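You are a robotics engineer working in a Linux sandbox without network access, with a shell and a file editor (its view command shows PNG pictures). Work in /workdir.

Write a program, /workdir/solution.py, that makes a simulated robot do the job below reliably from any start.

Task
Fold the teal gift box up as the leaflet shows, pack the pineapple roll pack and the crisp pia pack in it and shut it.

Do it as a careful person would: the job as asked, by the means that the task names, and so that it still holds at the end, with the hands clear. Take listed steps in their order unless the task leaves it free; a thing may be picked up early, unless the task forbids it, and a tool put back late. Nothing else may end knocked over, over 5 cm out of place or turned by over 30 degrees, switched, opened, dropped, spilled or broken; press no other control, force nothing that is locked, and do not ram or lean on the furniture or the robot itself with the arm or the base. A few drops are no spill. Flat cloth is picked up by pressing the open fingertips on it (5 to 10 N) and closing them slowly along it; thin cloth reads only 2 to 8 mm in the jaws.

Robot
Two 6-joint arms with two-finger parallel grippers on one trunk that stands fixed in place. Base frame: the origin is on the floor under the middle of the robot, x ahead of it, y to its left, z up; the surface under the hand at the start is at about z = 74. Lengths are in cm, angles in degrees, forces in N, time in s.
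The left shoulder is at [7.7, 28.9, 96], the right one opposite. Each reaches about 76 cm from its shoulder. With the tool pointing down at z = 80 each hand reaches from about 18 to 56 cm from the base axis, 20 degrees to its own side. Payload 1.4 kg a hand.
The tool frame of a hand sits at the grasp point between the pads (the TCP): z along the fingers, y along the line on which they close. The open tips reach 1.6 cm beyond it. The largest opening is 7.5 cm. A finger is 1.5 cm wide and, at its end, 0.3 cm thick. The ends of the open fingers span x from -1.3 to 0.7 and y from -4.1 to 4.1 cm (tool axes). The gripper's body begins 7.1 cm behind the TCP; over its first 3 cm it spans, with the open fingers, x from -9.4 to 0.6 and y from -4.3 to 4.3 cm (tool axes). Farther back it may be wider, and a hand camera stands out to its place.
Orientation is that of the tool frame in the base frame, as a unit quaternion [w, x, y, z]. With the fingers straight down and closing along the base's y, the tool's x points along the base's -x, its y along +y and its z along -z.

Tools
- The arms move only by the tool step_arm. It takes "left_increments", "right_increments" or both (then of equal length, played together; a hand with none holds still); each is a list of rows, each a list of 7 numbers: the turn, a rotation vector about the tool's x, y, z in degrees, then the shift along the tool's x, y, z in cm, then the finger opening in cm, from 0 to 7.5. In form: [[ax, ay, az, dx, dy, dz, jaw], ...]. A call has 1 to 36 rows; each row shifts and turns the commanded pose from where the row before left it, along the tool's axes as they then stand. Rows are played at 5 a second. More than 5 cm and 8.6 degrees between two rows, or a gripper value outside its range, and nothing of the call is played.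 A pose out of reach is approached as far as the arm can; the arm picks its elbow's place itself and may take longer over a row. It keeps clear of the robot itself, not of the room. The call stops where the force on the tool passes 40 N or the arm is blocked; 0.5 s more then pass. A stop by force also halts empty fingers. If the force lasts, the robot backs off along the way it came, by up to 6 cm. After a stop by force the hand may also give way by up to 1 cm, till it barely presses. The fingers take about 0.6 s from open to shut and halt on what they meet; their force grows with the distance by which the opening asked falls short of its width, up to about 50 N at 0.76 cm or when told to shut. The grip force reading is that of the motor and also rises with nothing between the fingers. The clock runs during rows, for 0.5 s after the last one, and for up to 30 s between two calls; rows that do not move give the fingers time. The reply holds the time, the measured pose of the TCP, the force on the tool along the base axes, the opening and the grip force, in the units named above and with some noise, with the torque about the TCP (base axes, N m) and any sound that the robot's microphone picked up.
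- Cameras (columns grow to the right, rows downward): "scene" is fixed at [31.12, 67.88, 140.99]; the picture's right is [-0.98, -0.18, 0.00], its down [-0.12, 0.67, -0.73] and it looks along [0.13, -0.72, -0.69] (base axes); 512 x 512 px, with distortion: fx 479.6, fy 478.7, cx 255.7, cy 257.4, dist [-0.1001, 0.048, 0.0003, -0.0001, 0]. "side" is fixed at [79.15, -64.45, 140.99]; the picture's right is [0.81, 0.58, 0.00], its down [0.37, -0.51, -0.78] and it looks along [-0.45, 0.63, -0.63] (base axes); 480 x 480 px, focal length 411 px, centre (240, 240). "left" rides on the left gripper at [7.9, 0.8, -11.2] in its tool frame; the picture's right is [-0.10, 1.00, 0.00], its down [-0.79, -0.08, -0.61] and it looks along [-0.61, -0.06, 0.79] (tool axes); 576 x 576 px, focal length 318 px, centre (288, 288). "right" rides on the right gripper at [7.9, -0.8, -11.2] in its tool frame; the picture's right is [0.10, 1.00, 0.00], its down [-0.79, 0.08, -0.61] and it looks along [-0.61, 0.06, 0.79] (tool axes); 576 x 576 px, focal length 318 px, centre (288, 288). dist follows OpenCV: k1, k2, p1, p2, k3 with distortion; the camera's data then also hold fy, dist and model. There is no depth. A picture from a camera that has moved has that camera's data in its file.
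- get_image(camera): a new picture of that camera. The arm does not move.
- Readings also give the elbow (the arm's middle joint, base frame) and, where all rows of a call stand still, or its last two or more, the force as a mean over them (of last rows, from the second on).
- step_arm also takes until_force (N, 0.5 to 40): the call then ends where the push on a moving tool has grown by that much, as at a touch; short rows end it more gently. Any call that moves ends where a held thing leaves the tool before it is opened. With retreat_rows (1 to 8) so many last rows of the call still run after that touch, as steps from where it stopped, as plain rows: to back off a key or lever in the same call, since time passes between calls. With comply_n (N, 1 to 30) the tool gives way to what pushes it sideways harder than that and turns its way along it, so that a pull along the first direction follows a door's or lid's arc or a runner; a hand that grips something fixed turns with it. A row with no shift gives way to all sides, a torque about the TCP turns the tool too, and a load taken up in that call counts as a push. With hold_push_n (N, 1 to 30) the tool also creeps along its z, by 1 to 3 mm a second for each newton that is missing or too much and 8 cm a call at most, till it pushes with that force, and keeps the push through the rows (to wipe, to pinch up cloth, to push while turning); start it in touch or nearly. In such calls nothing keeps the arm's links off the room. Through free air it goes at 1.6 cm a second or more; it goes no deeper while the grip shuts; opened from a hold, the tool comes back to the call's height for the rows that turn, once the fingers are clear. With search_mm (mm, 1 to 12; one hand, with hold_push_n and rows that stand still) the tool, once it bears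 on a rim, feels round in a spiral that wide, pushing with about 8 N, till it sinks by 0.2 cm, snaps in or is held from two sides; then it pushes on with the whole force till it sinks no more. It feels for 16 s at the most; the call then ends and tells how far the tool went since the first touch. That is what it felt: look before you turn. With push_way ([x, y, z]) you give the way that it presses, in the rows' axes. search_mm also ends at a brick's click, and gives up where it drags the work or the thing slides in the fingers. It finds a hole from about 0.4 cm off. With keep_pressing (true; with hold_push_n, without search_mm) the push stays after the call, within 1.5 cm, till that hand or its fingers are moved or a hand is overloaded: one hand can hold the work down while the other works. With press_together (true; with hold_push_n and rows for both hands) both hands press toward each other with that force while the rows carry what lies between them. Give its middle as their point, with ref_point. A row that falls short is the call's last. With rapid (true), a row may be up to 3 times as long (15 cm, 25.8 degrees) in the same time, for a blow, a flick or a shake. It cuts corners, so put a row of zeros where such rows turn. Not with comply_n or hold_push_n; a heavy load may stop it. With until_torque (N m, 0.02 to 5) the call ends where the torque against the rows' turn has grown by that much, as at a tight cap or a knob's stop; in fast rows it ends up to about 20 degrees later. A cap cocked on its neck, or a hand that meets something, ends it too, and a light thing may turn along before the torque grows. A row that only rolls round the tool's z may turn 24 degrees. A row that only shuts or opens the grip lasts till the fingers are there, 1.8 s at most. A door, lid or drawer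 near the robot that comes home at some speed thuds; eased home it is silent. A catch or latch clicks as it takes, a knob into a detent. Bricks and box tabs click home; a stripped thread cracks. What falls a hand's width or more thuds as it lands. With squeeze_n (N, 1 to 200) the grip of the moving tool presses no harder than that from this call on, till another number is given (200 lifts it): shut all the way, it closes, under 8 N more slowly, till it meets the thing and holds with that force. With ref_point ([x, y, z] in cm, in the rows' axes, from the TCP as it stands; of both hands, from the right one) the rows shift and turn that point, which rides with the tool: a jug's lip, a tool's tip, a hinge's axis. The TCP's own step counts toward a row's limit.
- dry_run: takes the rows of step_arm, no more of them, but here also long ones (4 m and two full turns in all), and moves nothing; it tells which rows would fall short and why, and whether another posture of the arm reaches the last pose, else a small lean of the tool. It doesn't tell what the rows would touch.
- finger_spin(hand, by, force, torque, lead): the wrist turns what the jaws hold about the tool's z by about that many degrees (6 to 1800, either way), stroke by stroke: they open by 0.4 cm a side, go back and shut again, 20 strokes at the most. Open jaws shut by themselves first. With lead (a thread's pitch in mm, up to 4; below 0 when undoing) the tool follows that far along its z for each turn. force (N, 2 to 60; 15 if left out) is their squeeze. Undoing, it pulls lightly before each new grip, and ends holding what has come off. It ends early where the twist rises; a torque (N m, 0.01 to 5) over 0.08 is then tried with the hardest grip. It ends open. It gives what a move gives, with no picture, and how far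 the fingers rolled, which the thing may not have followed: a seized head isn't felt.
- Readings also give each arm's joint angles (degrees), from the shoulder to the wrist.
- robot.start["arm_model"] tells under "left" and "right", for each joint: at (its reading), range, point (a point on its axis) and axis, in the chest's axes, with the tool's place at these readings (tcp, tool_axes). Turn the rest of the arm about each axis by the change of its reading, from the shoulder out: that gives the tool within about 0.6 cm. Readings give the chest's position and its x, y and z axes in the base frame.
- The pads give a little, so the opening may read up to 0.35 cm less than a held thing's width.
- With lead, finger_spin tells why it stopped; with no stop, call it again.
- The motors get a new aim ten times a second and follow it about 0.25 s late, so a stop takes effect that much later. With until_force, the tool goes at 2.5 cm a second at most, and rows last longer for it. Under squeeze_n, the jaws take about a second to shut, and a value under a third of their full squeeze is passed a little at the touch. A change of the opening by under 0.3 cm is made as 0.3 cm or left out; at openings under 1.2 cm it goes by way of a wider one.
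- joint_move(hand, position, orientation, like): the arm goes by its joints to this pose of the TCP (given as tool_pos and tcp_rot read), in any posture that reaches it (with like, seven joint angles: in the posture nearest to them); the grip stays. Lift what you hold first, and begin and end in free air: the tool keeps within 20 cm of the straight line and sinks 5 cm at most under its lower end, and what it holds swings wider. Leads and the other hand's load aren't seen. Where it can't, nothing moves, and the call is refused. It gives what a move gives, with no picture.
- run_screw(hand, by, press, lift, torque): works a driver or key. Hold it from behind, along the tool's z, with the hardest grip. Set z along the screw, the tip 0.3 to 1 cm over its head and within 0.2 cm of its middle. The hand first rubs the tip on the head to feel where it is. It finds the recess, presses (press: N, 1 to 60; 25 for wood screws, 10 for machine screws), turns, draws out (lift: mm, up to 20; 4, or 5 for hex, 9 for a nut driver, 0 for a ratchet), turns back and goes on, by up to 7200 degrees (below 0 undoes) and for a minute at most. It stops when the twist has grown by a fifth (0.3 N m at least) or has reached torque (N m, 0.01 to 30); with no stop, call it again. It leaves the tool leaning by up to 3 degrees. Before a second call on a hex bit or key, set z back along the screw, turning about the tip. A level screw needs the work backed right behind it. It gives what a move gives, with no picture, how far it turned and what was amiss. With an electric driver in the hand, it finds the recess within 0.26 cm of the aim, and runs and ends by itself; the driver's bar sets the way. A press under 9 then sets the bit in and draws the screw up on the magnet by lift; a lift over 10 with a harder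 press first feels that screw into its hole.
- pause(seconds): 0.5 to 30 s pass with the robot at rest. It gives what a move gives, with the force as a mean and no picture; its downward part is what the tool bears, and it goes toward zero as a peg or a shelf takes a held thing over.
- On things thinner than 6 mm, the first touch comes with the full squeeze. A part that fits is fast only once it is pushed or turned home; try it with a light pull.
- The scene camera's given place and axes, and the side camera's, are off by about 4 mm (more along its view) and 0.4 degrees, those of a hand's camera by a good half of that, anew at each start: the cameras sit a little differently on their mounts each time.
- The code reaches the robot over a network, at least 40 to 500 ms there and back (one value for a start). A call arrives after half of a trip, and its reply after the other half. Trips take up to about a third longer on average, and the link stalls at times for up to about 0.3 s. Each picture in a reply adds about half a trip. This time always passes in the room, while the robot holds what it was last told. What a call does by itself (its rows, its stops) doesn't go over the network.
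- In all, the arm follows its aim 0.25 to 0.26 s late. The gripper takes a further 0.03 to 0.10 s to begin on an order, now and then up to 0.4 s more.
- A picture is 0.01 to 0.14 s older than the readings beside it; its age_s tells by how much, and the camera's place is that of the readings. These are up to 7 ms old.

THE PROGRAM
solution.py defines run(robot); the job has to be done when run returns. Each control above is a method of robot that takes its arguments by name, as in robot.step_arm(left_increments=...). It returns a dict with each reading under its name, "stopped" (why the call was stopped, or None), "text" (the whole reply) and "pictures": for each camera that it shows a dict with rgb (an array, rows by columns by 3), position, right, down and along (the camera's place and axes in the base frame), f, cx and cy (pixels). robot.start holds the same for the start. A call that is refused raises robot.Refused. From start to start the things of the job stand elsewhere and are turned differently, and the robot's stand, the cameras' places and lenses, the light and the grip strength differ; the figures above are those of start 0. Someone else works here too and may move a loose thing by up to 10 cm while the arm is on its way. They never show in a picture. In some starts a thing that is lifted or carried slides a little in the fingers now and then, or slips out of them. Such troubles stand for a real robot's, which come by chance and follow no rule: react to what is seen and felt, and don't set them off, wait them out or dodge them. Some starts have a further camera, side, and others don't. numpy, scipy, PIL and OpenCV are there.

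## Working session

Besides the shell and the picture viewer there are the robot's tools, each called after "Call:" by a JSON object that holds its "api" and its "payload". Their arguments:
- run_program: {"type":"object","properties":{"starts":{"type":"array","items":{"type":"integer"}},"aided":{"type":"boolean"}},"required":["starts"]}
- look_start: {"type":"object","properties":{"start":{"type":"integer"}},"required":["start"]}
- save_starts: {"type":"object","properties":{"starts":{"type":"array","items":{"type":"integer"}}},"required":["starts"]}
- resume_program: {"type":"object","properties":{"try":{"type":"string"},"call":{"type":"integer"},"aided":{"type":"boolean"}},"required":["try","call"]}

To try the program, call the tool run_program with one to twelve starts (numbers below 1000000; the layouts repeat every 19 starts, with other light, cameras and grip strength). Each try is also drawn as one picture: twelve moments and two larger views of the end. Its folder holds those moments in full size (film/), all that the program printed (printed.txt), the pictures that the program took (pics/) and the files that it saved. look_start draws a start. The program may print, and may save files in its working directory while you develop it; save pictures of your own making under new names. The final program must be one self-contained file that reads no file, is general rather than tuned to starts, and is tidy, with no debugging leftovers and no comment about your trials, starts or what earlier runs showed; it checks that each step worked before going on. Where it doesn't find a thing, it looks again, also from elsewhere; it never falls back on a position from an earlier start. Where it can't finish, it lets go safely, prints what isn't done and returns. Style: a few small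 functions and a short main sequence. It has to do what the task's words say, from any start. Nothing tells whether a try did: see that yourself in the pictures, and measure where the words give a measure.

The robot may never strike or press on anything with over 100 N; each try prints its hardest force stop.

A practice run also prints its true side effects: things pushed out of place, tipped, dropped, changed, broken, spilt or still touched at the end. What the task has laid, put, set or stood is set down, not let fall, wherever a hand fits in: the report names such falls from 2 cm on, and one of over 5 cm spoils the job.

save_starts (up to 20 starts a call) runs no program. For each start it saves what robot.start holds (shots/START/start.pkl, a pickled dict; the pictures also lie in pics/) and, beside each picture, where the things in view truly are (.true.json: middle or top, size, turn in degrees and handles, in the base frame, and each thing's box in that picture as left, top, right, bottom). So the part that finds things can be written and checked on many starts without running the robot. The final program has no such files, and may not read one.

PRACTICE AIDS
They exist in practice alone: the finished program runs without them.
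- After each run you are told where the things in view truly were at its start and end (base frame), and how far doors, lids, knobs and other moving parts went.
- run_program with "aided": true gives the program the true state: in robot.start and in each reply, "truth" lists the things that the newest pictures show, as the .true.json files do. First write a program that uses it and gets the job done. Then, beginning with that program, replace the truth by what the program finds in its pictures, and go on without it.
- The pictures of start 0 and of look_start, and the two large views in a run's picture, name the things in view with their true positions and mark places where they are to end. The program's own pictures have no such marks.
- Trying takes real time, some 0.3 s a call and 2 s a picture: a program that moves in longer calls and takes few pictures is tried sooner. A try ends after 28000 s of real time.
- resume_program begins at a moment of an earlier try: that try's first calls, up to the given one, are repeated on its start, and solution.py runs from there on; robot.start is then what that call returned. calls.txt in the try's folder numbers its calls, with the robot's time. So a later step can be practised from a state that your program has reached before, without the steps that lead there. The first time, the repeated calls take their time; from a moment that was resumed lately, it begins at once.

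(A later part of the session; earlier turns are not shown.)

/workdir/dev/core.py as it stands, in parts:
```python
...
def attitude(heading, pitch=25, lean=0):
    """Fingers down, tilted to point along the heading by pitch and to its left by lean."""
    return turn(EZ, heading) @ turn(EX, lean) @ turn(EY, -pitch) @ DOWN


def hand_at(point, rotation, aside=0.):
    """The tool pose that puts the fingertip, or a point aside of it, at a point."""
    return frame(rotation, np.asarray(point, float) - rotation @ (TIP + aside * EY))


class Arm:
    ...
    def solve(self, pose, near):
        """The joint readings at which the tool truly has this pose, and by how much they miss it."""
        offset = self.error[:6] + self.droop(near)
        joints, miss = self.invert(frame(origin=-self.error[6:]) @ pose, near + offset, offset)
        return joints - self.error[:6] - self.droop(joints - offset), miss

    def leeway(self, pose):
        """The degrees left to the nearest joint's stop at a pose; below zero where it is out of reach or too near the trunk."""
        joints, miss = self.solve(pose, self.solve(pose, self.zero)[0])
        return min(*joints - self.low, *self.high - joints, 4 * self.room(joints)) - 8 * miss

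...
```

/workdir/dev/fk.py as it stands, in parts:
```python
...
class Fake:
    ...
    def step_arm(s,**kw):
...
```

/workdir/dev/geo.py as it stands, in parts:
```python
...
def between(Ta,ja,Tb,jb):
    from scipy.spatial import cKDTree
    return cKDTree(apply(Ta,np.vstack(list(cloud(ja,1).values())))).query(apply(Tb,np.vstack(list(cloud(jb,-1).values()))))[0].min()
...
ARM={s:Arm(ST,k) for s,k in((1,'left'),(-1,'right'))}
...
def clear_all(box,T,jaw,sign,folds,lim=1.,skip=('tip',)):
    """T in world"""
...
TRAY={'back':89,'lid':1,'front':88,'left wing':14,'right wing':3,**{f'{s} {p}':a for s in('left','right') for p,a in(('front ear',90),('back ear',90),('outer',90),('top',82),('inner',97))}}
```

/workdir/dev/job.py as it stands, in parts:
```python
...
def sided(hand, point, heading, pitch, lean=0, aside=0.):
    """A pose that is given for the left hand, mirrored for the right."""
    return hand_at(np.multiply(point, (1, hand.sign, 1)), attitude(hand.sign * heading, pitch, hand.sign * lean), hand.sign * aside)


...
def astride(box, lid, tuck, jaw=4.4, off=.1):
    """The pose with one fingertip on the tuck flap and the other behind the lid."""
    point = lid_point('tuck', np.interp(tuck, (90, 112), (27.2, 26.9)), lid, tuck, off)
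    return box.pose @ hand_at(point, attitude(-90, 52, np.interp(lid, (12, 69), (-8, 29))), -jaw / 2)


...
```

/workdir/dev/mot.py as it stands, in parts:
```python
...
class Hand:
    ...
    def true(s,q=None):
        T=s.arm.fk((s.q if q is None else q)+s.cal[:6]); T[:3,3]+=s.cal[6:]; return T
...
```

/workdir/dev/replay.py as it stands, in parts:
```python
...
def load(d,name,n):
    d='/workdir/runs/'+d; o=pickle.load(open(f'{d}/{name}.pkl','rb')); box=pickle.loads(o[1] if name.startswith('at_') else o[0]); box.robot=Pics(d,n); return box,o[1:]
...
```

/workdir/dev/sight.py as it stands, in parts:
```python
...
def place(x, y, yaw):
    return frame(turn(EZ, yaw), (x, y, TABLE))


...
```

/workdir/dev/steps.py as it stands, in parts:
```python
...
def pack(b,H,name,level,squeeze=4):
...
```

Call:
{"api": "resume_program", "payload": {"try": "135_start55", "call": 64, "aided": true}}

```text
start 55: the program ran to its end; ended at 554 s after 320 calls; force stops 0; side effects: gift nastar is still touched; picture: runs/137_start55/film.png
truly, at the start (base frame, cm): teal gift box middle [28.4, 9.1, 74.1], turned -111.0 degrees; pineapple roll pack middle [35.7, 41.0, 74.9], turned -96.0 degrees; teal gift box inside top [28.7, 8.9, 74.3], turned -111.0 degrees; crisp pia pack middle [52.5, -18.5, 74.9], turned -82.0 degrees; teal gift box left inner wall middle [34.9, 26.0, 74.1], turned to 0.0 degrees (shut 90.0, open 0.0); teal gift box left wall top middle [33.7, 22.9, 74.1], turned to 0.0 degrees (shut 90.0, open 0.0); teal gift box left outer wall middle [32.4, 19.7, 74.1], turned to -0.0 degrees (shut 90.0, open 0.0); teal gift box left front ear middle [23.9, 22.1, 74.1], turned to -0.0 degrees (shut 90.0, open 0.0); teal gift box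 left back ear middle [40.4, 15.8, 74.1], turned to 0.0 degrees (shut 90.0, open 0.0); teal gift box left lid wing middle [48.4, 11.5, 74.1], turned to 0.0 degrees (shut 90.0, open 0.0); teal gift box front wall middle [20.0, 12.3, 74.1], turned to 0.0 degrees (shut 90.0, open 0.0); teal gift box back wall middle [36.7, 5.8, 74.1], turned to -0.0 degrees (shut 90.0, open 0.0); teal gift box lid middle [44.9, 2.7, 74.1], turned to -0.0 degrees (shut 90.0, open 0.0); teal gift box right outer wall middle [24.3, -1.6, 74.1], turned to -0.0 degrees (shut 90.0, open 0.0); teal gift box right front ear middle [16.3, 2.3, 74.1], turned to -0.0 degrees (shut 90.0, open 0.0); teal gift box right back ear middle [32.8, -4.0, 74.1], turned to 0.0 degrees (shut 90.0, open 0.0)
truly, at the end (base frame, cm): teal gift box middle [28.4, 9.1, 74.1], turned -111.0 degrees; pineapple roll pack middle [36.6, 43.6, 74.9], turned -97.0 degrees; teal gift box inside top [28.7, 8.9, 74.3], turned -111.0 degrees; crisp pia pack middle [37.6, -38.8, 74.9], turned 180.0 degrees; teal gift box left inner wall middle [34.9, 26.0, 74.1], turned to 0.0 degrees (shut 90.0, open 0.0); teal gift box left wall top middle [33.7, 22.9, 74.1], turned to 0.0 degrees (shut 90.0, open 0.0); teal gift box left outer wall middle [32.4, 19.7, 74.1], turned to -0.0 degrees (shut 90.0, open 0.0); teal gift box left front ear middle [23.9, 22.1, 74.1], turned to -0.0 degrees (shut 90.0, open 0.0); teal gift box left back ear middle [40.4, 15.8, 74.1], turned to 0.0 degrees (shut 90.0, open 0.0); teal gift box left lid wing middle [48.4, 11.5, 74.1], turned to 0.0 degrees (shut 90.0, open 0.0); teal gift box right lid wing middle [41.6, -6.2, 74.1], turned to 0.0 degrees (shut 90.0, open 0.0); teal gift box right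 back ear middle [32.8, -4.0, 74.1], turned to 0.0 degrees (shut 90.0, open 0.0); teal gift box right inner wall middle [21.9, -7.8, 74.1], turned to 0.0 degrees (shut 90.0, open 0.0); teal gift box front wall middle [20.0, 12.3, 74.1], turned to 0.0 degrees (shut 90.0, open 0.0); teal gift box right wall top middle [23.0, -4.7, 74.1], turned to 0.0 degrees (shut 90.0, open 0.0); teal gift box back wall middle [36.7, 5.8, 74.1], turned to -0.0 degrees (shut 90.0, open 0.0)
truly, parts that move: teal gift box left inner wall turns from 90 (shut) to 0 (open) degrees: 0 at the start, 0 to 0 on the way, 0 at the end; teal gift box left wall top turns from 90 (shut) to 0 (open) degrees: 0 at the start, 0 to 0 on the way, 0 at the end; teal gift box left outer wall turns from 90 (shut) to 0 (open) degrees: -0 at the start, -0 to -0 on the way, -0 at the end; teal gift box left front ear turns from 90 (shut) to 0 (open) degrees: -0 at the start, -0 to -0 on the way, -0 at the end; teal gift box left back ear turns from 90 (shut) to 0 (open) degrees: 0 at the start, 0 to 0 on the way, 0 at the end; teal gift box left lid wing turns from 90 (shut) to 0 (open) degrees: 0 at the start, 0 to 0 on the way, 0 at the end; teal gift box front wall turns from 90 (shut) to 0 (open) degrees: 0 at the start, 0 to 0 on the way, 0 at the end; teal gift box back wall turns from 90 (shut) to 0 (open) degrees: -0 at the start, -0 to -0 on the way, -0 at the end
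1,74 5,79 -1,72 3,75 -4,71! 3,75 5,79 -1,72 4,77 -2,71 3,75 -4,69 1,74! 5,79 -1,72 3,75 -2,71 3,75 5,79 -1,72 4,77! -2,72 3,75 -4,71 3,75 5,79 -1,72! 4,77 -2,72! 3,75 -4,71 3,75 5,79 -1,72! 4,77! -2,72 3,75 -4,71 3,75 5,79! -1,72 4,77 -2,72 3,75 -4,71 3,75 5,79! -1,72 4,77 -2,72 3,75! -4,69! 3,75 5,79! -1,72 4,77 -1,72 3,75 -4,71 3,75 5,79 -1,74 5,77 -1,72 3,75! -2,71 3,75! -4,69 1,75 5,79 -1,72 4,77 -1,72 3,75 -4,71! 3,75 5,79! -1,74 4,77 -1,72 [0.6 0.6 0.7 0.6 0.6 0.8 0.6 0.7] [1.7 1.8 1.9 1.9 1.8 1.7 1.7 1.6]
```

Call:
{"api": "resume_program", "payload": {"try": "127_start6", "call": 64, "aided": true}}

```text
start 6: the program ran to its end; ended at 480 s after 320 calls; force stops 0; side effects: gift nastar broken; gift nastar is still touched; picture: runs/138_start6/film.png
truly, at the start (base frame, cm): teal gift box middle [41.7, -7.7, 74.1], turned -83.0 degrees; pineapple roll pack middle [47.8, 19.1, 74.9], turned 153.0 degrees; teal gift box inside top [42.1, -7.7, 74.3], turned -83.0 degrees; crisp pia pack middle [57.2, -32.4, 74.9], turned -55.0 degrees; teal gift box left front ear middle [31.7, 1.8, 74.1], turned to -0.0 degrees (shut 90.0, open 0.0); teal gift box left wall top middle [40.0, 7.0, 74.1], turned to 0.0 degrees (shut 90.0, open 0.0); teal gift box left inner wall middle [39.6, 10.3, 74.1], turned to 0.0 degrees (shut 90.0, open 0.0); teal gift box left outer wall middle [40.4, 3.6, 74.1], turned to -0.0 degrees (shut 90.0, open 0.0); teal gift box front wall middle [32.9, -8.8, 74.1], turned to 0.0 degrees (shut 90.0, open 0.0); teal gift box left back ear middle [49.2, 3.9, 74.1], turned to 0.0 degrees (shut 90.0, open 0.0); teal gift box right front ear middle [34.2, -19.3, 74.1], turned to -0.0 degrees (shut 90.0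, open 0.0); teal gift box back wall middle [50.6, -6.6, 74.1], turned to -0.0 degrees (shut 90.0, open 0.0); teal gift box right outer wall middle [43.1, -19.0, 74.1], turned to -0.0 degrees (shut 90.0, open 0.0); teal gift box left lid wing middle [58.3, 3.8, 74.1], turned to 0.0 degrees (shut 90.0, open 0.0); teal gift box right wall top middle [43.5, -22.4, 74.1], turned to 0.0 degrees (shut 90.0, open 0.0); teal gift box right back ear middle [51.8, -17.2, 74.1], turned to 0.0 degrees (shut 90.0, open 0.0)
truly, at the end (base frame, cm): teal gift box middle [41.7, -7.7, 74.1], turned -83.0 degrees; pineapple roll pack middle [48.7, 18.9, 74.9], turned 153.0 degrees; teal gift box inside top [42.1, -7.7, 74.3], turned -83.0 degrees; crisp pia pack middle [37.5, -39.5, 74.9], turned 0.0 degrees; teal gift box left inner wall middle [39.6, 10.3, 74.1], turned to 0.0 degrees (shut 90.0, open 0.0); teal gift box left wall top middle [40.0, 7.0, 74.1], turned to 0.0 degrees (shut 90.0, open 0.0); teal gift box left back ear middle [49.2, 3.9, 74.1], turned to 0.0 degrees (shut 90.0, open 0.0); teal gift box left outer wall middle [40.4, 3.6, 74.1], turned to -0.0 degrees (shut 90.0, open 0.0); teal gift box left lid wing middle [58.3, 3.8, 74.1], turned to 0.0 degrees (shut 90.0, open 0.0); teal gift box left front ear middle [31.7, 1.8, 74.1], turned to -0.0 degrees (shut 90.0, open 0.0); teal gift box right front ear middle [34.2, -19.3, 74.1], turned to -0.0 degrees (shut 90.0, open 0.0); teal gift box right wall top middle [43.5, -22.4, 74.1], turned to 0.0 degrees (shut 90.0, open 0.0); teal gift box right inner wall middle [43.9, -25.7, 74.1], turned to 0.0 degrees (shut 90.0, open 0.0); teal gift box right outer wall middle [43.1, -19.0, 74.1], turned to -0.0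 degrees (shut 90.0, open 0.0); teal gift box back wall middle [50.6, -6.6, 74.1], turned to -0.0 degrees (shut 90.0, open 0.0); teal gift box lid middle [59.4, -5.6, 74.1], turned to -0.0 degrees (shut 90.0, open 0.0)
truly, parts that move: teal gift box left front ear turns from 90 (shut) to 0 (open) degrees: -0 at the start, -0 to -0 on the way, -0 at the end; teal gift box left wall top turns from 90 (shut) to 0 (open) degrees: 0 at the start, 0 to 0 on the way, 0 at the end; teal gift box left inner wall turns from 90 (shut) to 0 (open) degrees: 0 at the start, 0 to 0 on the way, 0 at the end; teal gift box left outer wall turns from 90 (shut) to 0 (open) degrees: -0 at the start, -0 to -0 on the way, -0 at the end; teal gift box front wall turns from 90 (shut) to 0 (open) degrees: 0 at the start, 0 to 0 on the way, 0 at the end; teal gift box left back ear turns from 90 (shut) to 0 (open) degrees: 0 at the start, 0 to 0 on the way, 0 at the end; teal gift box right front ear turns from 90 (shut) to 0 (open) degrees: -0 at the start, -0 to -0 on the way, -0 at the end; teal gift box back wall turns from 90 (shut) to 0 (open) degrees: -0 at the start, -0 to -0 on the way, -0 at the end
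2,66 4,68 -1,63 4,68 -1,61 2,66 -3,75 4,75 -3,68 -3,68 -1,70 -1,70 2,73 4,75 4,75 -6,68 -3,68 -1,70 -1,73 2,75 4,78 -3,68 -1,70 4,75 -3,68 -1,70 2,73 4,75 -3,70 -1,73 -1,70 4,75 -3,68 -1,70 2,73 4,78 4,78 -6,68 -1,70 2,73 -6,68 -3,68 -1,70 4,75 4,75 4,75 -3,68 -1,68 -1,70 -1,73 2,73 4,73 4,75 4,75 -3,68 -1,70 -1,70 2,73 2,75 4,75 4,75 -3,68 -1,70 -1,70 2,73 4,75 4,78 -3,68 -1,70 2,73 4,75 -3,68 -1,70 4,75 -3,68 -1,70 2,73 -3,68 -1,73 -1,73 [0.4 0.1 0.1 0.1 0.  0.  0.  0.1] [1.5 1.  1.1 0.9 0.7 0.6 0.8 1. ]
```

```bash
cd /workdir
cat > solution.py <<'E'
import numpy as np
def run(robot):
    S=dict(t=0)
    def g(js,s=200):
        r=robot.step_arm(left_increments=[[0,0,0,0,0,0,j] for j in js],squeeze_n=s); dt=r['clock']-S['t']; S['t']=r['clock']; S['w']=r['left_width']; S['f']=r['left_gripper_force']
        return ('!' if r['stopped'] else '')+(f'[{dt:.1f}]' if dt>1.6 else '')+(f"F{r['left_gripper_force']:.0f}" if r['left_gripper_force']>3.5 else '')
    F=[];G=[]
    for k in range(40):
        g(2*[6+k%7*.03]); g(2*[5.2]); w0=S['w']
        a=g(2*[w0-.22]); F.append(S['f']); print(f"{100*(w0-5):.0f},{100*(S['w']-4):.0f}{a}",end=' ')
    print(np.reshape(F,(4,10)).mean(1).round(1)); F=[]
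    for k in range(40):
        g(2*[6+k%7*.03]); g(2*[5.3]); w0=S['w']
        a=g(2*[w0-.22],5); w1=S['w']; F.append(S['f'])
        b=g(2*[w1-.22],5); G.append(S['f'])
        print(f"{100*(w1-5):.0f}{a},{100*(S['w']-4):.0f}{b}",end=' ')
    print(np.reshape(F,(4,10)).mean(1).round(1),np.reshape(G,(4,10)).mean(1).round(1))
E
```

```text
(no output)
```

Call:
{"api": "resume_program", "payload": {"try": "127_start6", "call": 64, "aided": true}}

```text
start 6: the program ran to its end; ended at 442 s after 280 calls; force stops 0; side effects: gift nastar broken; gift nastar is still touched; picture: runs/139_start6/film.png
truly, at the start (base frame, cm): teal gift box middle [41.7, -7.7, 74.1], turned -83.0 degrees; pineapple roll pack middle [47.8, 19.1, 74.9], turned 153.0 degrees; teal gift box inside top [42.1, -7.7, 74.3], turned -83.0 degrees; crisp pia pack middle [57.2, -32.4, 74.9], turned -55.0 degrees; teal gift box left front ear middle [31.7, 1.8, 74.1], turned to -0.0 degrees (shut 90.0, open 0.0); teal gift box left wall top middle [40.0, 7.0, 74.1], turned to 0.0 degrees (shut 90.0, open 0.0); teal gift box left inner wall middle [39.6, 10.3, 74.1], turned to 0.0 degrees (shut 90.0, open 0.0); teal gift box left outer wall middle [40.4, 3.6, 74.1], turned to -0.0 degrees (shut 90.0, open 0.0); teal gift box front wall middle [32.9, -8.8, 74.1], turned to 0.0 degrees (shut 90.0, open 0.0); teal gift box left back ear middle [49.2, 3.9, 74.1], turned to 0.0 degrees (shut 90.0, open 0.0); teal gift box right front ear middle [34.2, -19.3, 74.1], turned to -0.0 degrees (shut 90.0, open 0.0); teal gift box back wall middle [50.6, -6.6, 74.1], turned to -0.0 degrees (shut 90.0, open 0.0); teal gift box right outer wall middle [43.1, -19.0, 74.1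], turned to -0.0 degrees (shut 90.0, open 0.0); teal gift box left lid wing middle [58.3, 3.8, 74.1], turned to 0.0 degrees (shut 90.0, open 0.0); teal gift box right wall top middle [43.5, -22.4, 74.1], turned to 0.0 degrees (shut 90.0, open 0.0); teal gift box right back ear middle [51.8, -17.2, 74.1], turned to 0.0 degrees (shut 90.0, open 0.0)
truly, at the end (base frame, cm): teal gift box middle [41.7, -7.7, 74.1], turned -83.0 degrees; pineapple roll pack middle [48.3, 19.0, 74.9], turned 153.0 degrees; teal gift box inside top [42.1, -7.7, 74.3], turned -83.0 degrees; crisp pia pack middle [37.5, -39.5, 74.9], turned 0.0 degrees; teal gift box left inner wall middle [39.6, 10.3, 74.1], turned to 0.0 degrees (shut 90.0, open 0.0); teal gift box left wall top middle [40.0, 7.0, 74.1], turned to 0.0 degrees (shut 90.0, open 0.0); teal gift box left back ear middle [49.2, 3.9, 74.1], turned to 0.0 degrees (shut 90.0, open 0.0); teal gift box left outer wall middle [40.4, 3.6, 74.1], turned to -0.0 degrees (shut 90.0, open 0.0); teal gift box left lid wing middle [58.3, 3.8, 74.1], turned to 0.0 degrees (shut 90.0, open 0.0); teal gift box left front ear middle [31.7, 1.8, 74.1], turned to -0.0 degrees (shut 90.0, open 0.0); teal gift box right front ear middle [34.2, -19.3, 74.1], turned to -0.0 degrees (shut 90.0, open 0.0); teal gift box right wall top middle [43.5, -22.4, 74.1], turned to 0.0 degrees (shut 90.0, open 0.0); teal gift box right inner wall middle [43.9, -25.7, 74.1], turned to 0.0 degrees (shut 90.0, open 0.0); teal gift box right outer wall middle [43.1, -19.0, 74.1], turned to -0.0 degrees (shut 90.0, open 0.0); teal gift box back wall middle [50.6, -6.6, 74.1], turned to -0.0 degrees (shut 90.0, open 0.0); teal gift box lid middle [59.4, -5.6,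 74.1], turned to -0.0 degrees (shut 90.0, open 0.0)
truly, parts that move: teal gift box left front ear turns from 90 (shut) to 0 (open) degrees: -0 at the start, -0 to -0 on the way, -0 at the end; teal gift box left wall top turns from 90 (shut) to 0 (open) degrees: 0 at the start, 0 to 0 on the way, 0 at the end; teal gift box left inner wall turns from 90 (shut) to 0 (open) degrees: 0 at the start, 0 to 0 on the way, 0 at the end; teal gift box left outer wall turns from 90 (shut) to 0 (open) degrees: -0 at the start, -0 to -0 on the way, -0 at the end; teal gift box front wall turns from 90 (shut) to 0 (open) degrees: 0 at the start, 0 to 0 on the way, 0 at the end; teal gift box left back ear turns from 90 (shut) to 0 (open) degrees: 0 at the start, 0 to 0 on the way, 0 at the end; teal gift box right front ear turns from 90 (shut) to 0 (open) degrees: -0 at the start, -0 to -0 on the way, -0 at the end; teal gift box back wall turns from 90 (shut) to 0 (open) degrees: -0 at the start, -0 to -0 on the way, -0 at the end
21,94[1.8] 16,85 16,87 16,87 18,90 18,90 21,92 21,92 23,94 23,94 26,97 16,87 16,87 18,90 18,90 21,92 21,92 23,92 23,94 23,94 16,85 16,87 18,90 18,90 21,92 21,92 23,94 23,94 16,85 16,87 18,90 18,90 21,92 23,92 23,94 23,97 16,85 16,87 18,90 21,92 [0.9 0.9 0.8 0.9]
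4,66 -15,66[1.9] -6,56 -3,68 -1,68 -1,61 23[1.6],92 23[1.7],111[1.7] 2,63 4,66 4,75 16[1.7],85 -6,66 -3,58 18[1.7],78 -1,68 -1,61 2,63 4,63 4,75 16[1.7],85 16[1.7],85 16[1.7],106[1.7] -3,56 -3,58 -1,68 -10,68[1.6] 16[1.7],85 -3,68 -1,68 21[1.7],90 21[1.7],90 -1,70 2,63 4,66 16[1.7],87 -3,58 -10,51 2,73 4,75 [0.3 0.1 0.1 0. ] [0.8 0.5 0.5 0.6]
```

```bash
cd /workdir
cat > /tmp/p.py <<'E'
import sys; sys.path.insert(0,'/workdir/dev')
import json,glob
from geo import *
from job import place
def g(pack,x,z,pitch,lean): return pack@hand_at((x,0,z),attitude(0,pitch,lean))
for n in range(19):
    T={t['name']:t for f in glob.glob(f'/workdir/shots/{n}/pics/*.true.json') for t in json.load(open(f))['things']}
    for nm,s in ('pineapple roll pack',1),('crisp pia pack',-1):
        t=T[nm]; P=[place(*t['centre'][:2],t['yaw']+a) for a in (0,180)]; A=ARM[s]
        L=lambda x,p,l:max(min(A.leeway(g(q,x,z,p,l)) for z in (.5,9)) for q in P)
        r=[round(L(0,p,0)) for p in (38,25,12,0,-10,-20)]
        if max(r[:3])<7:
            print(n,nm[:5],np.round(t['centre'][:2]),t['yaw'],r,[[round(max(L(x,p,l) for x in (-3.5,3.5) for l in (l,-l))) for p in (38,25,12,0,-10,-20)] for l in (0,5)])
E
dev/py /tmp/p.py
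```

```text
  File "/tmp/p.py", line 13, in <module>
    print(n,nm[:5],np.round(t['centre'][:2]),t['yaw'],r,[[round(max(L(x,p,l) for x in (-3.5,3.5) for l in (l,-l))) for p in (38,25,12,0,-10,-20)] for l in (0,5)])
                                                                ~~~^^^^^^^^^^^^^^^^^^^^^^^^^^^^^^^^^^^^^^^^^^^^^^
  File "/tmp/p.py", line 13, in <genexpr>
    print(n,nm[:5],np.round(t['centre'][:2]),t['yaw'],r,[[round(max(L(x,p,l) for x in (-3.5,3.5) for l in (l,-l))) for p in (38,25,12,0,-10,-20)] for l in (0,5)])
                                                                                                           ^
UnboundLocalError: cannot access local variable 'l' where it is not associated with a value
```

```bash
cd /workdir; sed -i 's/max(L(x,p,l) for x in (-3.5,3.5) for l in (l,-l))/max(L(x,p,k) for x in (-3.5,3.5) for k in (l,-l))/' /tmp/p.py; dev/py /tmp/p.py; grep -h "would meet\|trunk" runs/*/log.txt | grep -o "(row [0-9]*: [^;]*" | sed 's/row [0-9]*//' | sort | uniq -c
```

```text
4 crisp [ 28. -35.] -145.0 [-10, -5, 2, 10, 17, 28] [[2, 7, 14, 21, 29, 24], [3, 8, 16, 24, 29, 27]]
10 pinea [24. 42.] 67.0 [-10, -2, 2, 4, 6, 11] [[-4, 4, 7, 11, 14, 19], [2, 6, 10, 15, 19, 20]]
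11 pinea [30. 43.] 21.0 [-9, -4, 4, 13, 21, 16] [[4, 9, 17, 26, 23, 21], [4, 10, 18, 28, 24, 21]]
15 pinea [26. 34.] 0.0 [-28, -19, -11, -1, 8, 24] [[-11, -5, 3, 13, 22, 20], [-11, -5, 3, 13, 22, 20]]
18 crisp [ 21. -31.] 106.0 [-12, -10, -8, -6, -5, -3] [[-8, -6, -4, -2, -1, 1], [-6, -3, -1, 1, 2, 3]]
     16 (: the arm would meet the other arm
      6 (: the arm would meet the robot's body
```

```bash
cd /workdir; cat > solution.py <<'E'
import numpy as np
def run(robot):
    S=dict(t=0)
    def g(js,s=200):
        r=robot.step_arm(left_increments=[[0,0,0,0,0,0,j] for j in js],squeeze_n=s); dt=r['clock']-S['t']; S['t']=r['clock']; S['w']=r['left_width']; S['f']=r['left_gripper_force']
        return ('!' if r['stopped'] else '')+(f'[{dt:.1f}]' if dt>1.6 else '')+(f"F{r['left_gripper_force']:.0f}" if r['left_gripper_force']>3.5 else '')
    F=[];G=[]
    for k in range(60):
        g(2*[6+k%7*.03]); b=g(2*[5.13]); w0=S['w']
        a=g(2*[w0-.22]); F.append(S['f']); print(f"{100*(w0-5):.0f}{b},{100*(S['w']-4):.0f}{a}",end=' ')
    print(np.reshape(F,(6,10)).mean(1).round(1),np.min(F),np.std(F))
E
```

```text
(no output)
```

Call:
{"api": "resume_program", "payload": {"try": "127_start6", "call": 64, "aided": true}}

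```text
start 6: the program ran to its end; ended at 313 s after 180 calls; force stops 0; side effects: gift nastar is still touched; picture: runs/140_start6/film.png
truly, at the start (base frame, cm): teal gift box middle [41.7, -7.7, 74.1], turned -83.0 degrees; pineapple roll pack middle [47.8, 19.1, 74.9], turned 153.0 degrees; teal gift box inside top [42.1, -7.7, 74.3], turned -83.0 degrees; crisp pia pack middle [57.2, -32.4, 74.9], turned -55.0 degrees; teal gift box left front ear middle [31.7, 1.8, 74.1], turned to -0.0 degrees (shut 90.0, open 0.0); teal gift box left wall top middle [40.0, 7.0, 74.1], turned to 0.0 degrees (shut 90.0, open 0.0); teal gift box left inner wall middle [39.6, 10.3, 74.1], turned to 0.0 degrees (shut 90.0, open 0.0); teal gift box left outer wall middle [40.4, 3.6, 74.1], turned to -0.0 degrees (shut 90.0, open 0.0); teal gift box front wall middle [32.9, -8.8, 74.1], turned to 0.0 degrees (shut 90.0, open 0.0); teal gift box left back ear middle [49.2, 3.9, 74.1], turned to 0.0 degrees (shut 90.0, open 0.0); teal gift box right front ear middle [34.2, -19.3, 74.1], turned to -0.0 degrees (shut 90.0, open 0.0); teal gift box back wall middle [50.6, -6.6, 74.1], turned to -0.0 degrees (shut 90.0, open 0.0); teal gift box right outer wall middle [43.1, -19.0, 74.1], turned to -0.0 degrees (shut 90.0, open 0.0); teal gift box left lid wing middle [58.3, 3.8, 74.1], turned to 0.0 degrees (shut 90.0, open 0.0); teal gift box right wall top middle [43.5, -22.4, 74.1], turned to 0.0 degrees (shut 90.0, open 0.0); teal gift box right back ear middle [51.8, -17.2, 74.1], turned to 0.0 degrees (shut 90.0, open 0.0)
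truly, at the end (base frame, cm): teal gift box middle [41.7, -7.7, 74.1], turned -83.0 degrees; pineapple roll pack middle [48.1, 19.2, 74.9], turned 153.0 degrees; teal gift box inside top [42.1, -7.7, 74.3], turned -83.0 degrees; crisp pia pack middle [37.5, -39.5, 74.9], turned 0.0 degrees; teal gift box left inner wall middle [39.6, 10.3, 74.1], turned to 0.0 degrees (shut 90.0, open 0.0); teal gift box left wall top middle [40.0, 7.0, 74.1], turned to 0.0 degrees (shut 90.0, open 0.0); teal gift box left back ear middle [49.2, 3.9, 74.1], turned to 0.0 degrees (shut 90.0, open 0.0); teal gift box left outer wall middle [40.4, 3.6, 74.1], turned to -0.0 degrees (shut 90.0, open 0.0); teal gift box left lid wing middle [58.3, 3.8, 74.1], turned to 0.0 degrees (shut 90.0, open 0.0); teal gift box left front ear middle [31.7, 1.8, 74.1], turned to -0.0 degrees (shut 90.0, open 0.0); teal gift box right front ear middle [34.2, -19.3, 74.1], turned to -0.0 degrees (shut 90.0, open 0.0); teal gift box right wall top middle [43.5, -22.4, 74.1], turned to 0.0 degrees (shut 90.0, open 0.0); teal gift box right inner wall middle [43.9, -25.7, 74.1], turned to 0.0 degrees (shut 90.0, open 0.0); teal gift box right outer wall middle [43.1, -19.0, 74.1], turned to -0.0 degrees (shut 90.0, open 0.0); teal gift box back wall middle [50.6, -6.6, 74.1], turned to -0.0 degrees (shut 90.0, open 0.0); teal gift box lid middle [59.4, -5.6, 74.1], turned to -0.0 degrees (shut 90.0, open 0.0)
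truly, parts that move: teal gift box left front ear turns from 90 (shut) to 0 (open) degrees: -0 at the start, -0 to -0 on the way, -0 at the end; teal gift box left wall top turns from 90 (shut) to 0 (open) degrees: 0 at the start, 0 to 0 on the way, 0 at the end; teal gift box left inner wall turns from 90 (shut) to 0 (open) degrees: 0 at the start, 0 to 0 on the way, 0 at the end; teal gift box left outer wall turns from 90 (shut) to 0 (open) degrees: -0 at the start, -0 to -0 on the way, -0 at the end; teal gift box front wall turns from 90 (shut) to 0 (open) degrees: 0 at the start, 0 to 0 on the way, 0 at the end; teal gift box left back ear turns from 90 (shut) to 0 (open) degrees: 0 at the start, 0 to 0 on the way, 0 at the end; teal gift box right front ear turns from 90 (shut) to 0 (open) degrees: -0 at the start, -0 to -0 on the way, -0 at the end; teal gift box back wall turns from 90 (shut) to 0 (open) degrees: -0 at the start, -0 to -0 on the way, -0 at the end
11,94[1.8] 11,82 14,85 14,85 16,85 16,87 16,87 9,80 9,80 11,82 11,82 14,85 14,85 16,87 16,87 18,90 9,80 9,82 11,82 14,85 14,85 16,87 16,87 18,90 9,80 11,82 11,85 14,85 14,85 16,87 16,87 18,90 9,80 9,82 11,82 14,85 16,87 16,87 9,80 9,80 11,82 11,82 14,85 16,87 16,90 9,80 11,82 14,85 14,85 16,85 16,90 9,80 9,82 11,85[1.7] 14,85 16,87 18,90 9,80 9,80 11,82 [0.6 0.7 0.6 0.9 0.8 0.9] 0.1 0.3201518736821983
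```

```bash
cd /workdir; sed -n '/^def pack_evidence/,$p' dev/sight.py; sed -n '/^def drive/,$p' dev/hz.py | tail -12; cat runs/127_start6/solution.py; grep -n "short\|Trouble" runs/135_start49/log.txt | cut -c1-300
```

```text
def pack_evidence(view, colour):
    """Where a picture shows a pack of this colour (1), card that may hide it (a little under 0), or something else (-1)."""
    warm, purple = view.red / view.green, view.red * view.blue / view.green ** 2
    shown = (purple < .75) & (warm > .92) if colour == 'yellow' else (purple > 1.3) & (warm > 1.3)
    shown = cv2.medianBlur(shown.astype(np.uint8), 3)
    evidence = np.minimum(view.evidence, -.4 * view.evidence)
    for contour in cv2.findContours(shown, cv2.RETR_EXTERNAL, cv2.CHAIN_APPROX_SIMPLE)[0]:
        cv2.fillConvexPoly(evidence, cv2.convexHull(contour), 1)
    return evidence


def pack_cover(views, evidences, pose):
    """The evidence that a pack at this pose covers, in square cm; near views count for more."""
    covered = []
    for view, evidence in zip(views, evidences):
        pixels, depths = view.project(apply(pose, PACK_CORNERS))
        mask = cv2.fillConvexPoly(np.zeros(evidence.shape, np.uint8), cv2.convexHull((8 * pixels).astype(np.int32)), 1, shift=3)
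        covered.append(evidence[mask > 0] * (depths.min() > 3) * 25 * depths.mean() / view.lens['f'] ** 2)
    return np.hstack(covered)


def fit_pack(views, colour, pose, freedom=(5, 0, 1), least=.6):
    """Shift and turn a pack's pose until it fits the pictures; None if they do not show it there."""
    evidences = [pack_evidence(view, colour) for view in views]
    for step in 2, 1, .6, .3, .15, .07:
        for unit in np.diag([.5, .5, .5, 5, 5, 12])[list(freedom)]:
            trials = [pose @ twist(count * step * unit) for count in (0, -1, 1, -2, 2, -3, 3)]
            pose = max(trials, key=lambda trial: pack_cover(views, evidences, trial).sum())
    covered = pack_cover(views, evidences, pose)
    return pose if covered.sum() > max(least * np.abs(covered).sum(), 6) else None


def find_pack(views, colour):
    """The pose of a pack that lies somewhere on the table, or None."""
    grid = np.mgrid[14:72:1., -62:63:1., TABLE + 1:TABLE + 2].transpose(1, 2, 3, 0)[:, :, 0]
    votes = sum(sample(np.maximum(pack_evidence(view, colour), -.3), view.project(grid)[0]) for view in views)
    x, y, _ = grid.reshape(-1, 3)[cv2.GaussianBlur(votes, (0, 0), 2).argmax()]
    return fit_pack(views, colour, place(x, y, 0), least=.45)
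        for o in (box,*box.hands.values()): o.robot=s
        L,R=box.hands.values(); L.other,R.other=R,L
        for H in L,R: H.__dict__.setdefault('levelled',0.); H.clicks=0; H.astray=False
        box.__dict__.setdefault('fixed',set()); box.__dict__.setdefault('filled',False)
        names=[f.__name__ for f in steps]; steps=steps[names.index(first) if first in names else 0:]
    else: L=Hand(s,'left'); box=Box(s,[L,L.other])
    s.box=box
    for f in steps:
        pickle.dump((s.n,dump(box)),open(f'at_{f.__name__}.pkl','wb')); s.log(f'== {f.__name__} after call {s.n} t={s.clock}')
        try: f(box,*box.hands.values())
        except Trouble as e: print('STOP in',f.__name__,str(e)[:200]); s.log('== STOP',e); return
    pickle.dump((s.n,dump(box)),open('at_end.pkl','wb')); s.log(f'== end after call {s.n} t={s.clock}')
import sys,os; sys.path.insert(0,'/workdir/dev')
import hz,job
from job import *
W={22:[4.9,4.9,4.8,4.8,4.8,4.8],31:[4.9,4.9,4.8,4.8,4.8,4.8],29:[4.9,4.9,4.7,4.7,4.7,4.7],35:[4.9,4.9,4.7,4.7,4.7,4.7],6:6*[4.7],17:6*[4.8]}
def test(box,left,right):
    s=box.robot; box.look(creep=0)
    for w in W[int(os.getcwd().split('start')[-1])]:
        PACK_GRIP['yellow']=w
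        pack=seek_pack(box,'yellow'); hand=left if pack[1,3]>0 else right; o=[]
        def pk(): s.get_image(camera=hand.side); o.append(int(s.packs['pinea'][4]))
        grasp=take_pack(box,hand,'yellow',pack,[(31,0),(24,0)])
        f=np.mean([s.pause(seconds=.5)[hand.side+'_gripper_force'] for _ in range(5)])
        at=lambda x,y,z: place(40.4,0,0)@moved(grasp,x,hand.sign*y,z)
        hand.move(moved(hand.goal, z=2), at(-2, 18, 3), at(-2, 16, 8.5), at(-2, 4, 8.5), step=2.5, rest=0); pk()
        off=hand.tip()-s.packs['pinea'][:3]-np.r_[(box.state[:2]-s.tb[:2]),0]
        s.pause(seconds=5); pk()
        hand.move(at(-2,16,8.5),at(-2,40,4),step=2.5); pk()
        print(w,f'{hand.width:.2f}/{f:.1f}',off.round(1),o)
        hand.move(at(-2,40,-.1),step=.5,push=-EZ); hand.grip(OPEN); withdraw(hand)
def run(robot): hz.drive(robot,[survey,park_packs,test])
301:! #451 sweep>let_slip:391 None ["right hand out of reach, approached as far as the arm can: row 1 (row 1: the arm can't take that pose from this posture; short by 0.0 cm and 3.0 degrees)"]
491:! #722 guide_tuck>back_up:616 None ['right hand out of reach, approached as far as the arm can: row 12 (row 12: joint 4 at its end (1 is at the shoulder); short by 1.8 cm and 1.0 degrees)']
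496:! #726 close_box>back_off:71 None ['right hand out of reach, approached as far as the arm can: row 2 (row 2: joint 4 at its end (1 is at the shoulder); short by 3.5 cm and 1.0 degrees)']
498:! #727 close_box>back_off:71 None ['right hand out of reach, approached as far as the arm can: row 2 (row 2: joint 4 at its end (1 is at the shoulder); short by 1.3 cm and 0.0 degrees)']
```

```bash
cd /workdir; sed -n '470,503p' runs/135_start49/log.txt | cut -c1-190; dev/py - <<'E'
import sys,pickle; sys.path.insert(0,'/workdir/dev')
from job import *
np.set_printoptions(precision=1,suppress=True,linewidth=200)
f=open('/workdir/runs/135_start49/kin.pkl','rb')
try:
    while 1:
        n,side,c,aim,j,drag,trim,push,rows=pickle.load(f)
        if side=='right' and 700<=n<=728: print(n,c,aim,j,len(rows))
except EOFError: pass
E
sed -n '712,722p' runs/135_start49/calls.txt | cut -c1-80
```

```text
  691 1053.7 bend_tuck>hold_tuck:561 R at [ 6.1 -4.7 20.5] err [-0.   0.1  0. ] w 3.43/0 F [ 4. -1. -2.] gap 1.2
  692 1055.3 hold_tuck>clamp:60 R at [ 6.1 -4.7 20.6] err [-0.   0.1  0.1] w 0.21/49 F [ 4. -0.  0.] gap 1.2
  693 1057.0 bend_tuck>hold_tuck:563 R at [ 6.1 -4.7 20.4] err [-0.   0.1 -0. ] w 0.21/50 F [ 2. -3.  5.] gap 2.1
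#694 bend_tuck>hold_tuck:564 [42.4  0.1  3.1] d[0.1 0.  0.1] q0.82 RT=81/86 RI=98/94 LW=97. RW=91. tk=4.
  698 1063.8 catch_tuck>bend_tuck:598 R at [ 2.6 -4.1 17. ] err [-0.6  0.6  0.1] w 0.23/49 F [-3.  2.  3.] gap 1.9
  699 1065.0 catch_tuck>bend_tuck:599 R at [ 2.6 -4.5 16.9] err [-0.6  0.2  0. ] w 0.23/50 F [1. 2. 4.] gap 2.6
  701 1074.5 guide_tuck>catch_tuck:636 L at [ 4.6  1.7 18.2] err [-0.3 -0.4  0.4] w 5.80/0 F [-6.  2. -1.] gap 1.0
  702 1075.7 guide_tuck>catch_tuck:637 L at [ 5.2  2.1 17.8] err [ 0.3  0.1 -0. ] w 5.80/0 F [-6.  1. -1.] gap 1.0
  703 1076.8 guide_tuck>catch_tuck:637 L at [ 4.9  2.  17.5] err [ 0.  -0.  -0.3] w 5.80/0 F [ 6. -0.  0.] gap 0.3
  704 1078.9 guide_tuck>catch_tuck:639 L at [ 5.   2.2 16.8] err [-0.2  0.2  0.3] w 5.82/1 F [-2. -1.  6.] gap 3.1
  705 1080.4 guide_tuck>catch_tuck:640 R at [ 3.3 -5.1 16.6] err [ 0.2 -0.3 -0.8] w 1.54/0 F [ 1.  1. -4.] gap 1.3
  706 1083.0 guide_tuck>catch_tuck:641 R at [ 2.1 -9.6 16.9] err [ 0.   0.  -0.2] w 1.54/0 F [ 2.  1. -2.] gap 0.9
  707 1088.6 catch_tuck>withdraw:52 R at [ -9.7 -24.8  22.8] err [ 0.  -0.2 -0.2] w 7.45/0 F [-3.  1. -2.] gap 0.3
  708 1091.5 shut_lid>guide_tuck:657 L at [ 2.8  1.9 14.9] err [-0.3 -0.1 -0.4] w 4.35/1 F [4. 0. 3.] gap 0.8
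  709 1092.6 shut_lid>guide_tuck:659 L at [ 3.2  2.2 15.1] err [ 0.1  0.2 -0.2] w 4.35/0 F [ 4. -1.  3.] gap 1.1
#711 shut_lid>guide_tuck:662 [43.8 -0.4  6.6] d[ 0.1  0.  -0.4] q0.69 RT=81/86 RI=98/94 lid=13. LW=97. RW=91. tk=113.
  715 1116.4 shut_lid>guide_tuck:657 L at [ 0.8  2.2 13.4] err [1.1 0.3 0.4] w 4.37/1 F [ 3. -1.  2.] gap 1.4
  716 1117.5 shut_lid>guide_tuck:659 L at [ 0.5  2.2 13.2] err [0.8 0.3 0.3] w 4.39/3 F [6. 1. 3.] gap 2.8
  717 1118.6 shut_lid>guide_tuck:659 L at [-0.   2.1 12.9] err [ 0.2  0.2 -0. ] w 4.39/3 F [2. 1. 4.] gap 3.9
#718 shut_lid>guide_tuck:662 [43.8 -0.4  6.9] d[ 0.1 -0.  -0.1] q0.72 RT=81/86 RI=98/94 lid=26/24 LW=97. RW=91. tk=116/123
  722 1123.3 guide_tuck>back_up:616 R at [  9.5 -10.4   7.4] err [ 2.1 -9.   4.1] w 0.00/39 F [-4. -1.  2.] gap 10.6
! #722 guide_tuck>back_up:616 None ['right hand out of reach, approached as far as the arm can: row 12 (row 12: joint 4 at its end (1 is at the shoulder); short by 1.8 cm and 1.0 degrees)']
  723 1124.8 close_box>back_off:71 L at [-0.5  2.  12.9] err [-0.  0.  0.] w 5.91/2 F [-1.  1. -0.] gap 0.2
  724 1126.5 close_box>back_off:71 L at [-0.5  5.3 17.6] err [0.3 0.1 0.3] w 7.41/0 F [-1. -1. -2.] gap 1.0
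  725 1129.2 back_off>withdraw:52 L at [-6.8 26.8 23.5] err [-0.2  0.4  0.5] w 7.41/0 F [ 0. -0. -2.] gap 0.5
  726 1130.3 close_box>back_off:71 R at [ 10.3 -13.4   7.3] err [ 1.  -2.9 -0.2] w 1.50/0 F [ 1.  2. -2.] gap 3.1
! #726 close_box>back_off:71 None ['right hand out of reach, approached as far as the arm can: row 2 (row 2: joint 4 at its end (1 is at the shoulder); short by 3.5 cm and 1.0 degrees)']
  727 1131.4 close_box>back_off:71 R at [ 10.  -16.   11.4] err [ 0.3 -2.6 -0.7] w 2.99/0 F [ 1.  0. -1.] gap 2.5
! #727 close_box>back_off:71 None ['right hand out of reach, approached as far as the arm can: row 2 (row 2: joint 4 at its end (1 is at the shoulder); short by 1.3 cm and 0.0 degrees)']
  728 1134.3 back_off>withdraw:52 R at [-13.6 -25.3  23.5] err [-0.7 -2.2  0.5] w 7.45/0 F [2. 0. 1.] gap 1.9
#730 close_box:692 [43.2 -0.4  7.5] d[-0.1 -0.  -0.5] q0.68 RT=81/86 RI=98/94 lid=14. LW=98. RW=87?/93 tk=129?/74
#734 close_box>shut_lid:673 [43.2 -0.4  7.5] d[-0.1 -0.  -0.5] q0.66 RT=81/86 RI=98/94 lid=14. LW=98. RW=87/93 tk=129/74
#738 close_box>shut_lid:674 [43.2 -0.4  7.5] d[-0.1 -0.  -0.5] q0.65 RT=81/86 RI=98/94 lid=14/11 LW=97. RW=87/93 tk=75.
  742 1145.1 guide_tuck>catch_tuck:636 L at [ 1.9  1.7 18.7] err [-0.4 -0.3  0.2] w 5.80/0 F [-5.  1. -1.] gap 1.0
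705 guide_tuck>catch_tuck:640 [  14.6   39.7  138.6  -85.    22.3 -108.7] [  14.2   40.3  138.9  -84.8   22.9 -108.7] 4
706 guide_tuck>catch_tuck:641 [   6.1   38.7  142.6  -85.    13.8 -111.8] [   6.2   38.7  142.5  -84.7   13.9 -111.9] 9
707 catch_tuck>withdraw:52 [ -1.8  -9.7 113.6  58.7  57.7 -61.5] [ -2.3  -9.4 113.8  58.6  57.5 -61.5] 24
722 guide_tuck>back_up:616 [ 21.2  81.2  22.   69.3  39.7 -61.7] [ 11.4  76.4  22.   81.8  40.  -76.1] 16
726 close_box>back_off:71 [ 11.3  76.3  22.   81.3  39.9 -75.8] [  8.   76.4  22.   82.2  40.1 -79.4] 6
727 close_box>back_off:71 [  8.   70.5  23.1  85.   40.  -77.5] [  5.1  69.4  26.8  84.4  40.2 -81.2] 5
728 back_off>withdraw:52 [ -1.8  -9.8 113.6  58.7  57.7 -61.5] [ -7.   -8.5 111.1  64.8  56.3 -66.9] 11
712 1108.7 s get_image
713 1109.0 s get_image
714 1109.2 s get_image
715 1116.4 s step_arm
716 1117.5 s step_arm
717 1118.6 s step_arm
718 1118.8 s get_image
719 1119.0 s get_image
720 1119.3 s get_image
721 1119.5 s get_image
722 1123.3 s step_arm
```

```bash
cd /workdir; cat > /tmp/p.py <<'E'
import sys; sys.path.insert(0,'/workdir/dev')
from geo import *
from job import place,sided,astride
A=ARM[-1]
class B: pass
for bx,yaw in (42,2),(43.8,7),(44.5,8):
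    box=place(bx,-.4,yaw); B.pose=box; F={**TRAY,'lid':24,'tuck':120,'left wing':95,'right wing':95}
    for h,p,l in (-87,48,-16),(-80,48,-16),(-87,56,-16),(-80,56,-16),(-87,40,-16),(-87,48,-10),(-75,48,-22):
        P=[box@sided(A,w,h,p,l) for w in ((7.6,17,9),(7.6,9,6),(7.6,1.2,3.3),(6.3,1.2,3.3))]
        print(bx,(h,p,l),[round(A.leeway(q)) for q in P],A.solve(P[2],A.solve(P[2],A.zero)[0])[0][2:4],clear_all(box,P[3],0,-1,F),round(between(astride(B,35,117),4.4,P[3],0),1),round(between(astride(B,69,114),4.4,P[3],0),1))
print()
for s in 1,-1:
  for x,p in (-.6,31),(.7,38),(.7,40),(.5,36):
    box=place(40.4,0,0)
    print(s,x,p,[clear_all(box,box@hand_at((x+dx,0,z),attitude(0,p)),j,s,TRAY,2) for dx,z,j in ((0,.8,6.4),(0,2.6,6.4),(-.7,7.7,5))],round(ARM[s].leeway(hand_at((37,40*s,74.5),attitude(0,p)))))
E
dev/py /tmp/p.py
```

```text
42 (-87, 48, -16) [6, 23, 34, 36] [55.8 49.3] finger/back -0.1, finger/lid -0.1, finger/right wing 0.7, body/lid -0.1, body/right wing 0.0, J5 36 4.3 7.9
42 (-80, 48, -16) [19, 35, 37, 38] [68.4 34.9] finger/back -0.1, finger/lid -0.1, finger/right wing 0.1, body/lid -0.1, body/right wing -0.1, J5 38 4.4 8.0
42 (-87, 56, -16) [7, 28, 29, 29] [66.3 37. ] finger/back -0.1, finger/lid -0.1, finger/right wing 0.0, body/lid -0.1, body/right wing -0.1, J5 29 5.4 8.1
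42 (-80, 56, -16) [24, 28, 31, 31] [78.6 20.4] finger/back -0.1, finger/lid -0.1, finger/right wing -0.1, body/lid -0.1, body/right wing -0.1, J5 31 5.2 8.1
42 (-87, 40, -16) [3, 16, 20, 29] [42.3 61.6] finger/back -0.1, finger/lid -0.1, body/lid -0.1, body/right wing 0.0, J4 29 3.7 7.8
42 (-87, 48, -10) [18, 35, 38, 38] [67.7 37.8] finger/back -0.1, finger/lid -0.1, finger/right wing 0.1, body/lid -0.1, body/right wing 0.0, J5 38 3.0 7.4
42 (-75, 48, -22) [18, 34, 36, 36] [67.1 34.5] finger/back -0.1, finger/lid -0.1, finger/right wing 0.2, body/lid -0.1, body/right wing -0.1, J5 36 5.6 8.4
43.8 (-87, 48, -16) [-5, -1, -1, 15] [22.  71.3] finger/back -0.1, finger/lid -0.1, finger/right wing 0.7, body/lid -0.1, body/right wing 0.0, J3 15 4.3 7.9
43.8 (-80, 48, -16) [-1, 20, 25, 34] [46.8 51.5] finger/back -0.1, finger/lid -0.1, finger/right wing 0.1, body/lid -0.1, body/right wing -0.1, J3 34 4.4 8.0
43.8 (-87, 56, -16) [-5, 6, 18, 28] [39.5 58.2] finger/back -0.1, finger/lid -0.1, finger/right wing 0.0, body/lid -0.1, body/right wing -0.1, J5 28 5.4 8.1
43.8 (-80, 56, -16) [2, 28, 29, 29] [60.1 37. ] finger/back -0.1, finger/lid -0.1, finger/right wing -0.1, body/lid -0.1, body/right wing -0.1, J5 29 5.2 8.1
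43.8 (-87, 40, -16) [-6, -3, -4, -1] [22.  71.5] finger/back -0.1, finger/lid -0.1, body/lid -0.1, body/right wing 0.0, J3 0 3.7 7.8
43.8 (-87, 48, -10) [-1, 17, 24, 33] [46.2 54.2] finger/back -0.1, finger/lid -0.1, finger/right wing 0.1, body/lid -0.1, body/right wing 0.0, J3 33 3.0 7.4
43.8 (-75, 48, -22) [-2, 18, 22, 32] [43.9 52.2] finger/back -0.1, finger/lid -0.1, finger/right wing 0.2, body/lid -0.1, body/right wing -0.1, J3 31 5.6 8.4
44.5 (-87, 48, -16) [-7, -3, -3, 0] [22.  69.5] finger/back -0.1, finger/lid -0.1, finger/right wing 0.7, body/lid -0.1, body/right wing 0.0, J3 0 4.3 7.9
44.5 (-80, 48, -16) [-3, 11, 15, 27] [37.2 57.6] finger/back -0.1, finger/lid -0.1, finger/right wing 0.1, body/lid -0.1, body/right wing -0.1, J3 27 4.4 8.0
44.5 (-87, 56, -16) [-7, -2, 1, 19] [22.6 68.6] finger/back -0.1, finger/lid -0.1, finger/right wing 0.0, body/lid -0.1, body/right wing -0.1, J3 19 5.4 8.1
44.5 (-80, 56, -16) [-1, 23, 29, 29] [53.3 42.2] finger/back -0.1, finger/lid -0.1, finger/right wing -0.1, body/lid -0.1, body/right wing -0.1, J5 29 5.2 8.1
44.5 (-87, 40, -16) [-8, -5, -6, -3] [22.  69.9] finger/back -0.1, finger/lid -0.1, body/lid -0.1, body/right wing 0.0, J3 0 MISS 0.4 3.7 7.8
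44.5 (-87, 48, -10) [-3, 10, 14, 26] [36.5 60.4] finger/back -0.1, finger/lid -0.1, finger/right wing 0.1, body/lid -0.1, body/right wing 0.0, J3 26 3.0 7.4
44.5 (-75, 48, -22) [-4, 3, 11, 24] [32.7 59.2] finger/back -0.1, finger/lid -0.1, finger/right wing 0.2, body/lid -0.1, body/right wing -0.1, J3 24 5.6 8.4

1 -0.6 31 ['finger/front 1.8, finger/lid 1.2, body/lid 1.6, J5 63', 'finger/lid 1.2, body/lid 1.6, J5 63', 'finger/tuck 1.9, J4 59'] 20
1 0.7 38 ['finger/front 1.9, finger/lid 1.3, body/front 1.9, body/lid 1.9, J5 58', 'finger/lid 1.3, body/lid 1.9, J5 58', 'finger/tuck 2.0, J5 58'] 17
1 0.7 40 ['finger/front 1.6, finger/lid 1.7, body/front 1.6, J5 57', 'finger/lid 1.7, J5 57', 'J5 56'] 16
1 0.5 36 ['finger/lid 1.1, body/lid 1.7, J5 60', 'finger/lid 1.1, body/lid 1.7, J5 60', 'finger/tuck 1.8, J5 59'] 18
-1 -0.6 31 ['finger/front 1.8, finger/lid 1.2, body/lid 1.6, J5 63', 'finger/lid 1.2, body/lid 1.6, J5 63', 'finger/tuck 1.9, J4 59'] 20
-1 0.7 38 ['finger/front 1.9, finger/lid 1.3, body/front 1.9, body/lid 1.9, J5 58', 'finger/lid 1.3, body/lid 1.9, J5 58', 'finger/tuck 2.0, J5 58'] 17
-1 0.7 40 ['finger/front 1.6, finger/lid 1.7, body/front 1.6, J5 57', 'finger/lid 1.7, J5 57', 'J5 56'] 16
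-1 0.5 36 ['finger/lid 1.1, body/lid 1.7, J5 60', 'finger/lid 1.1, body/lid 1.7, J5 60', 'finger/tuck 1.8, J5 59'] 18
```

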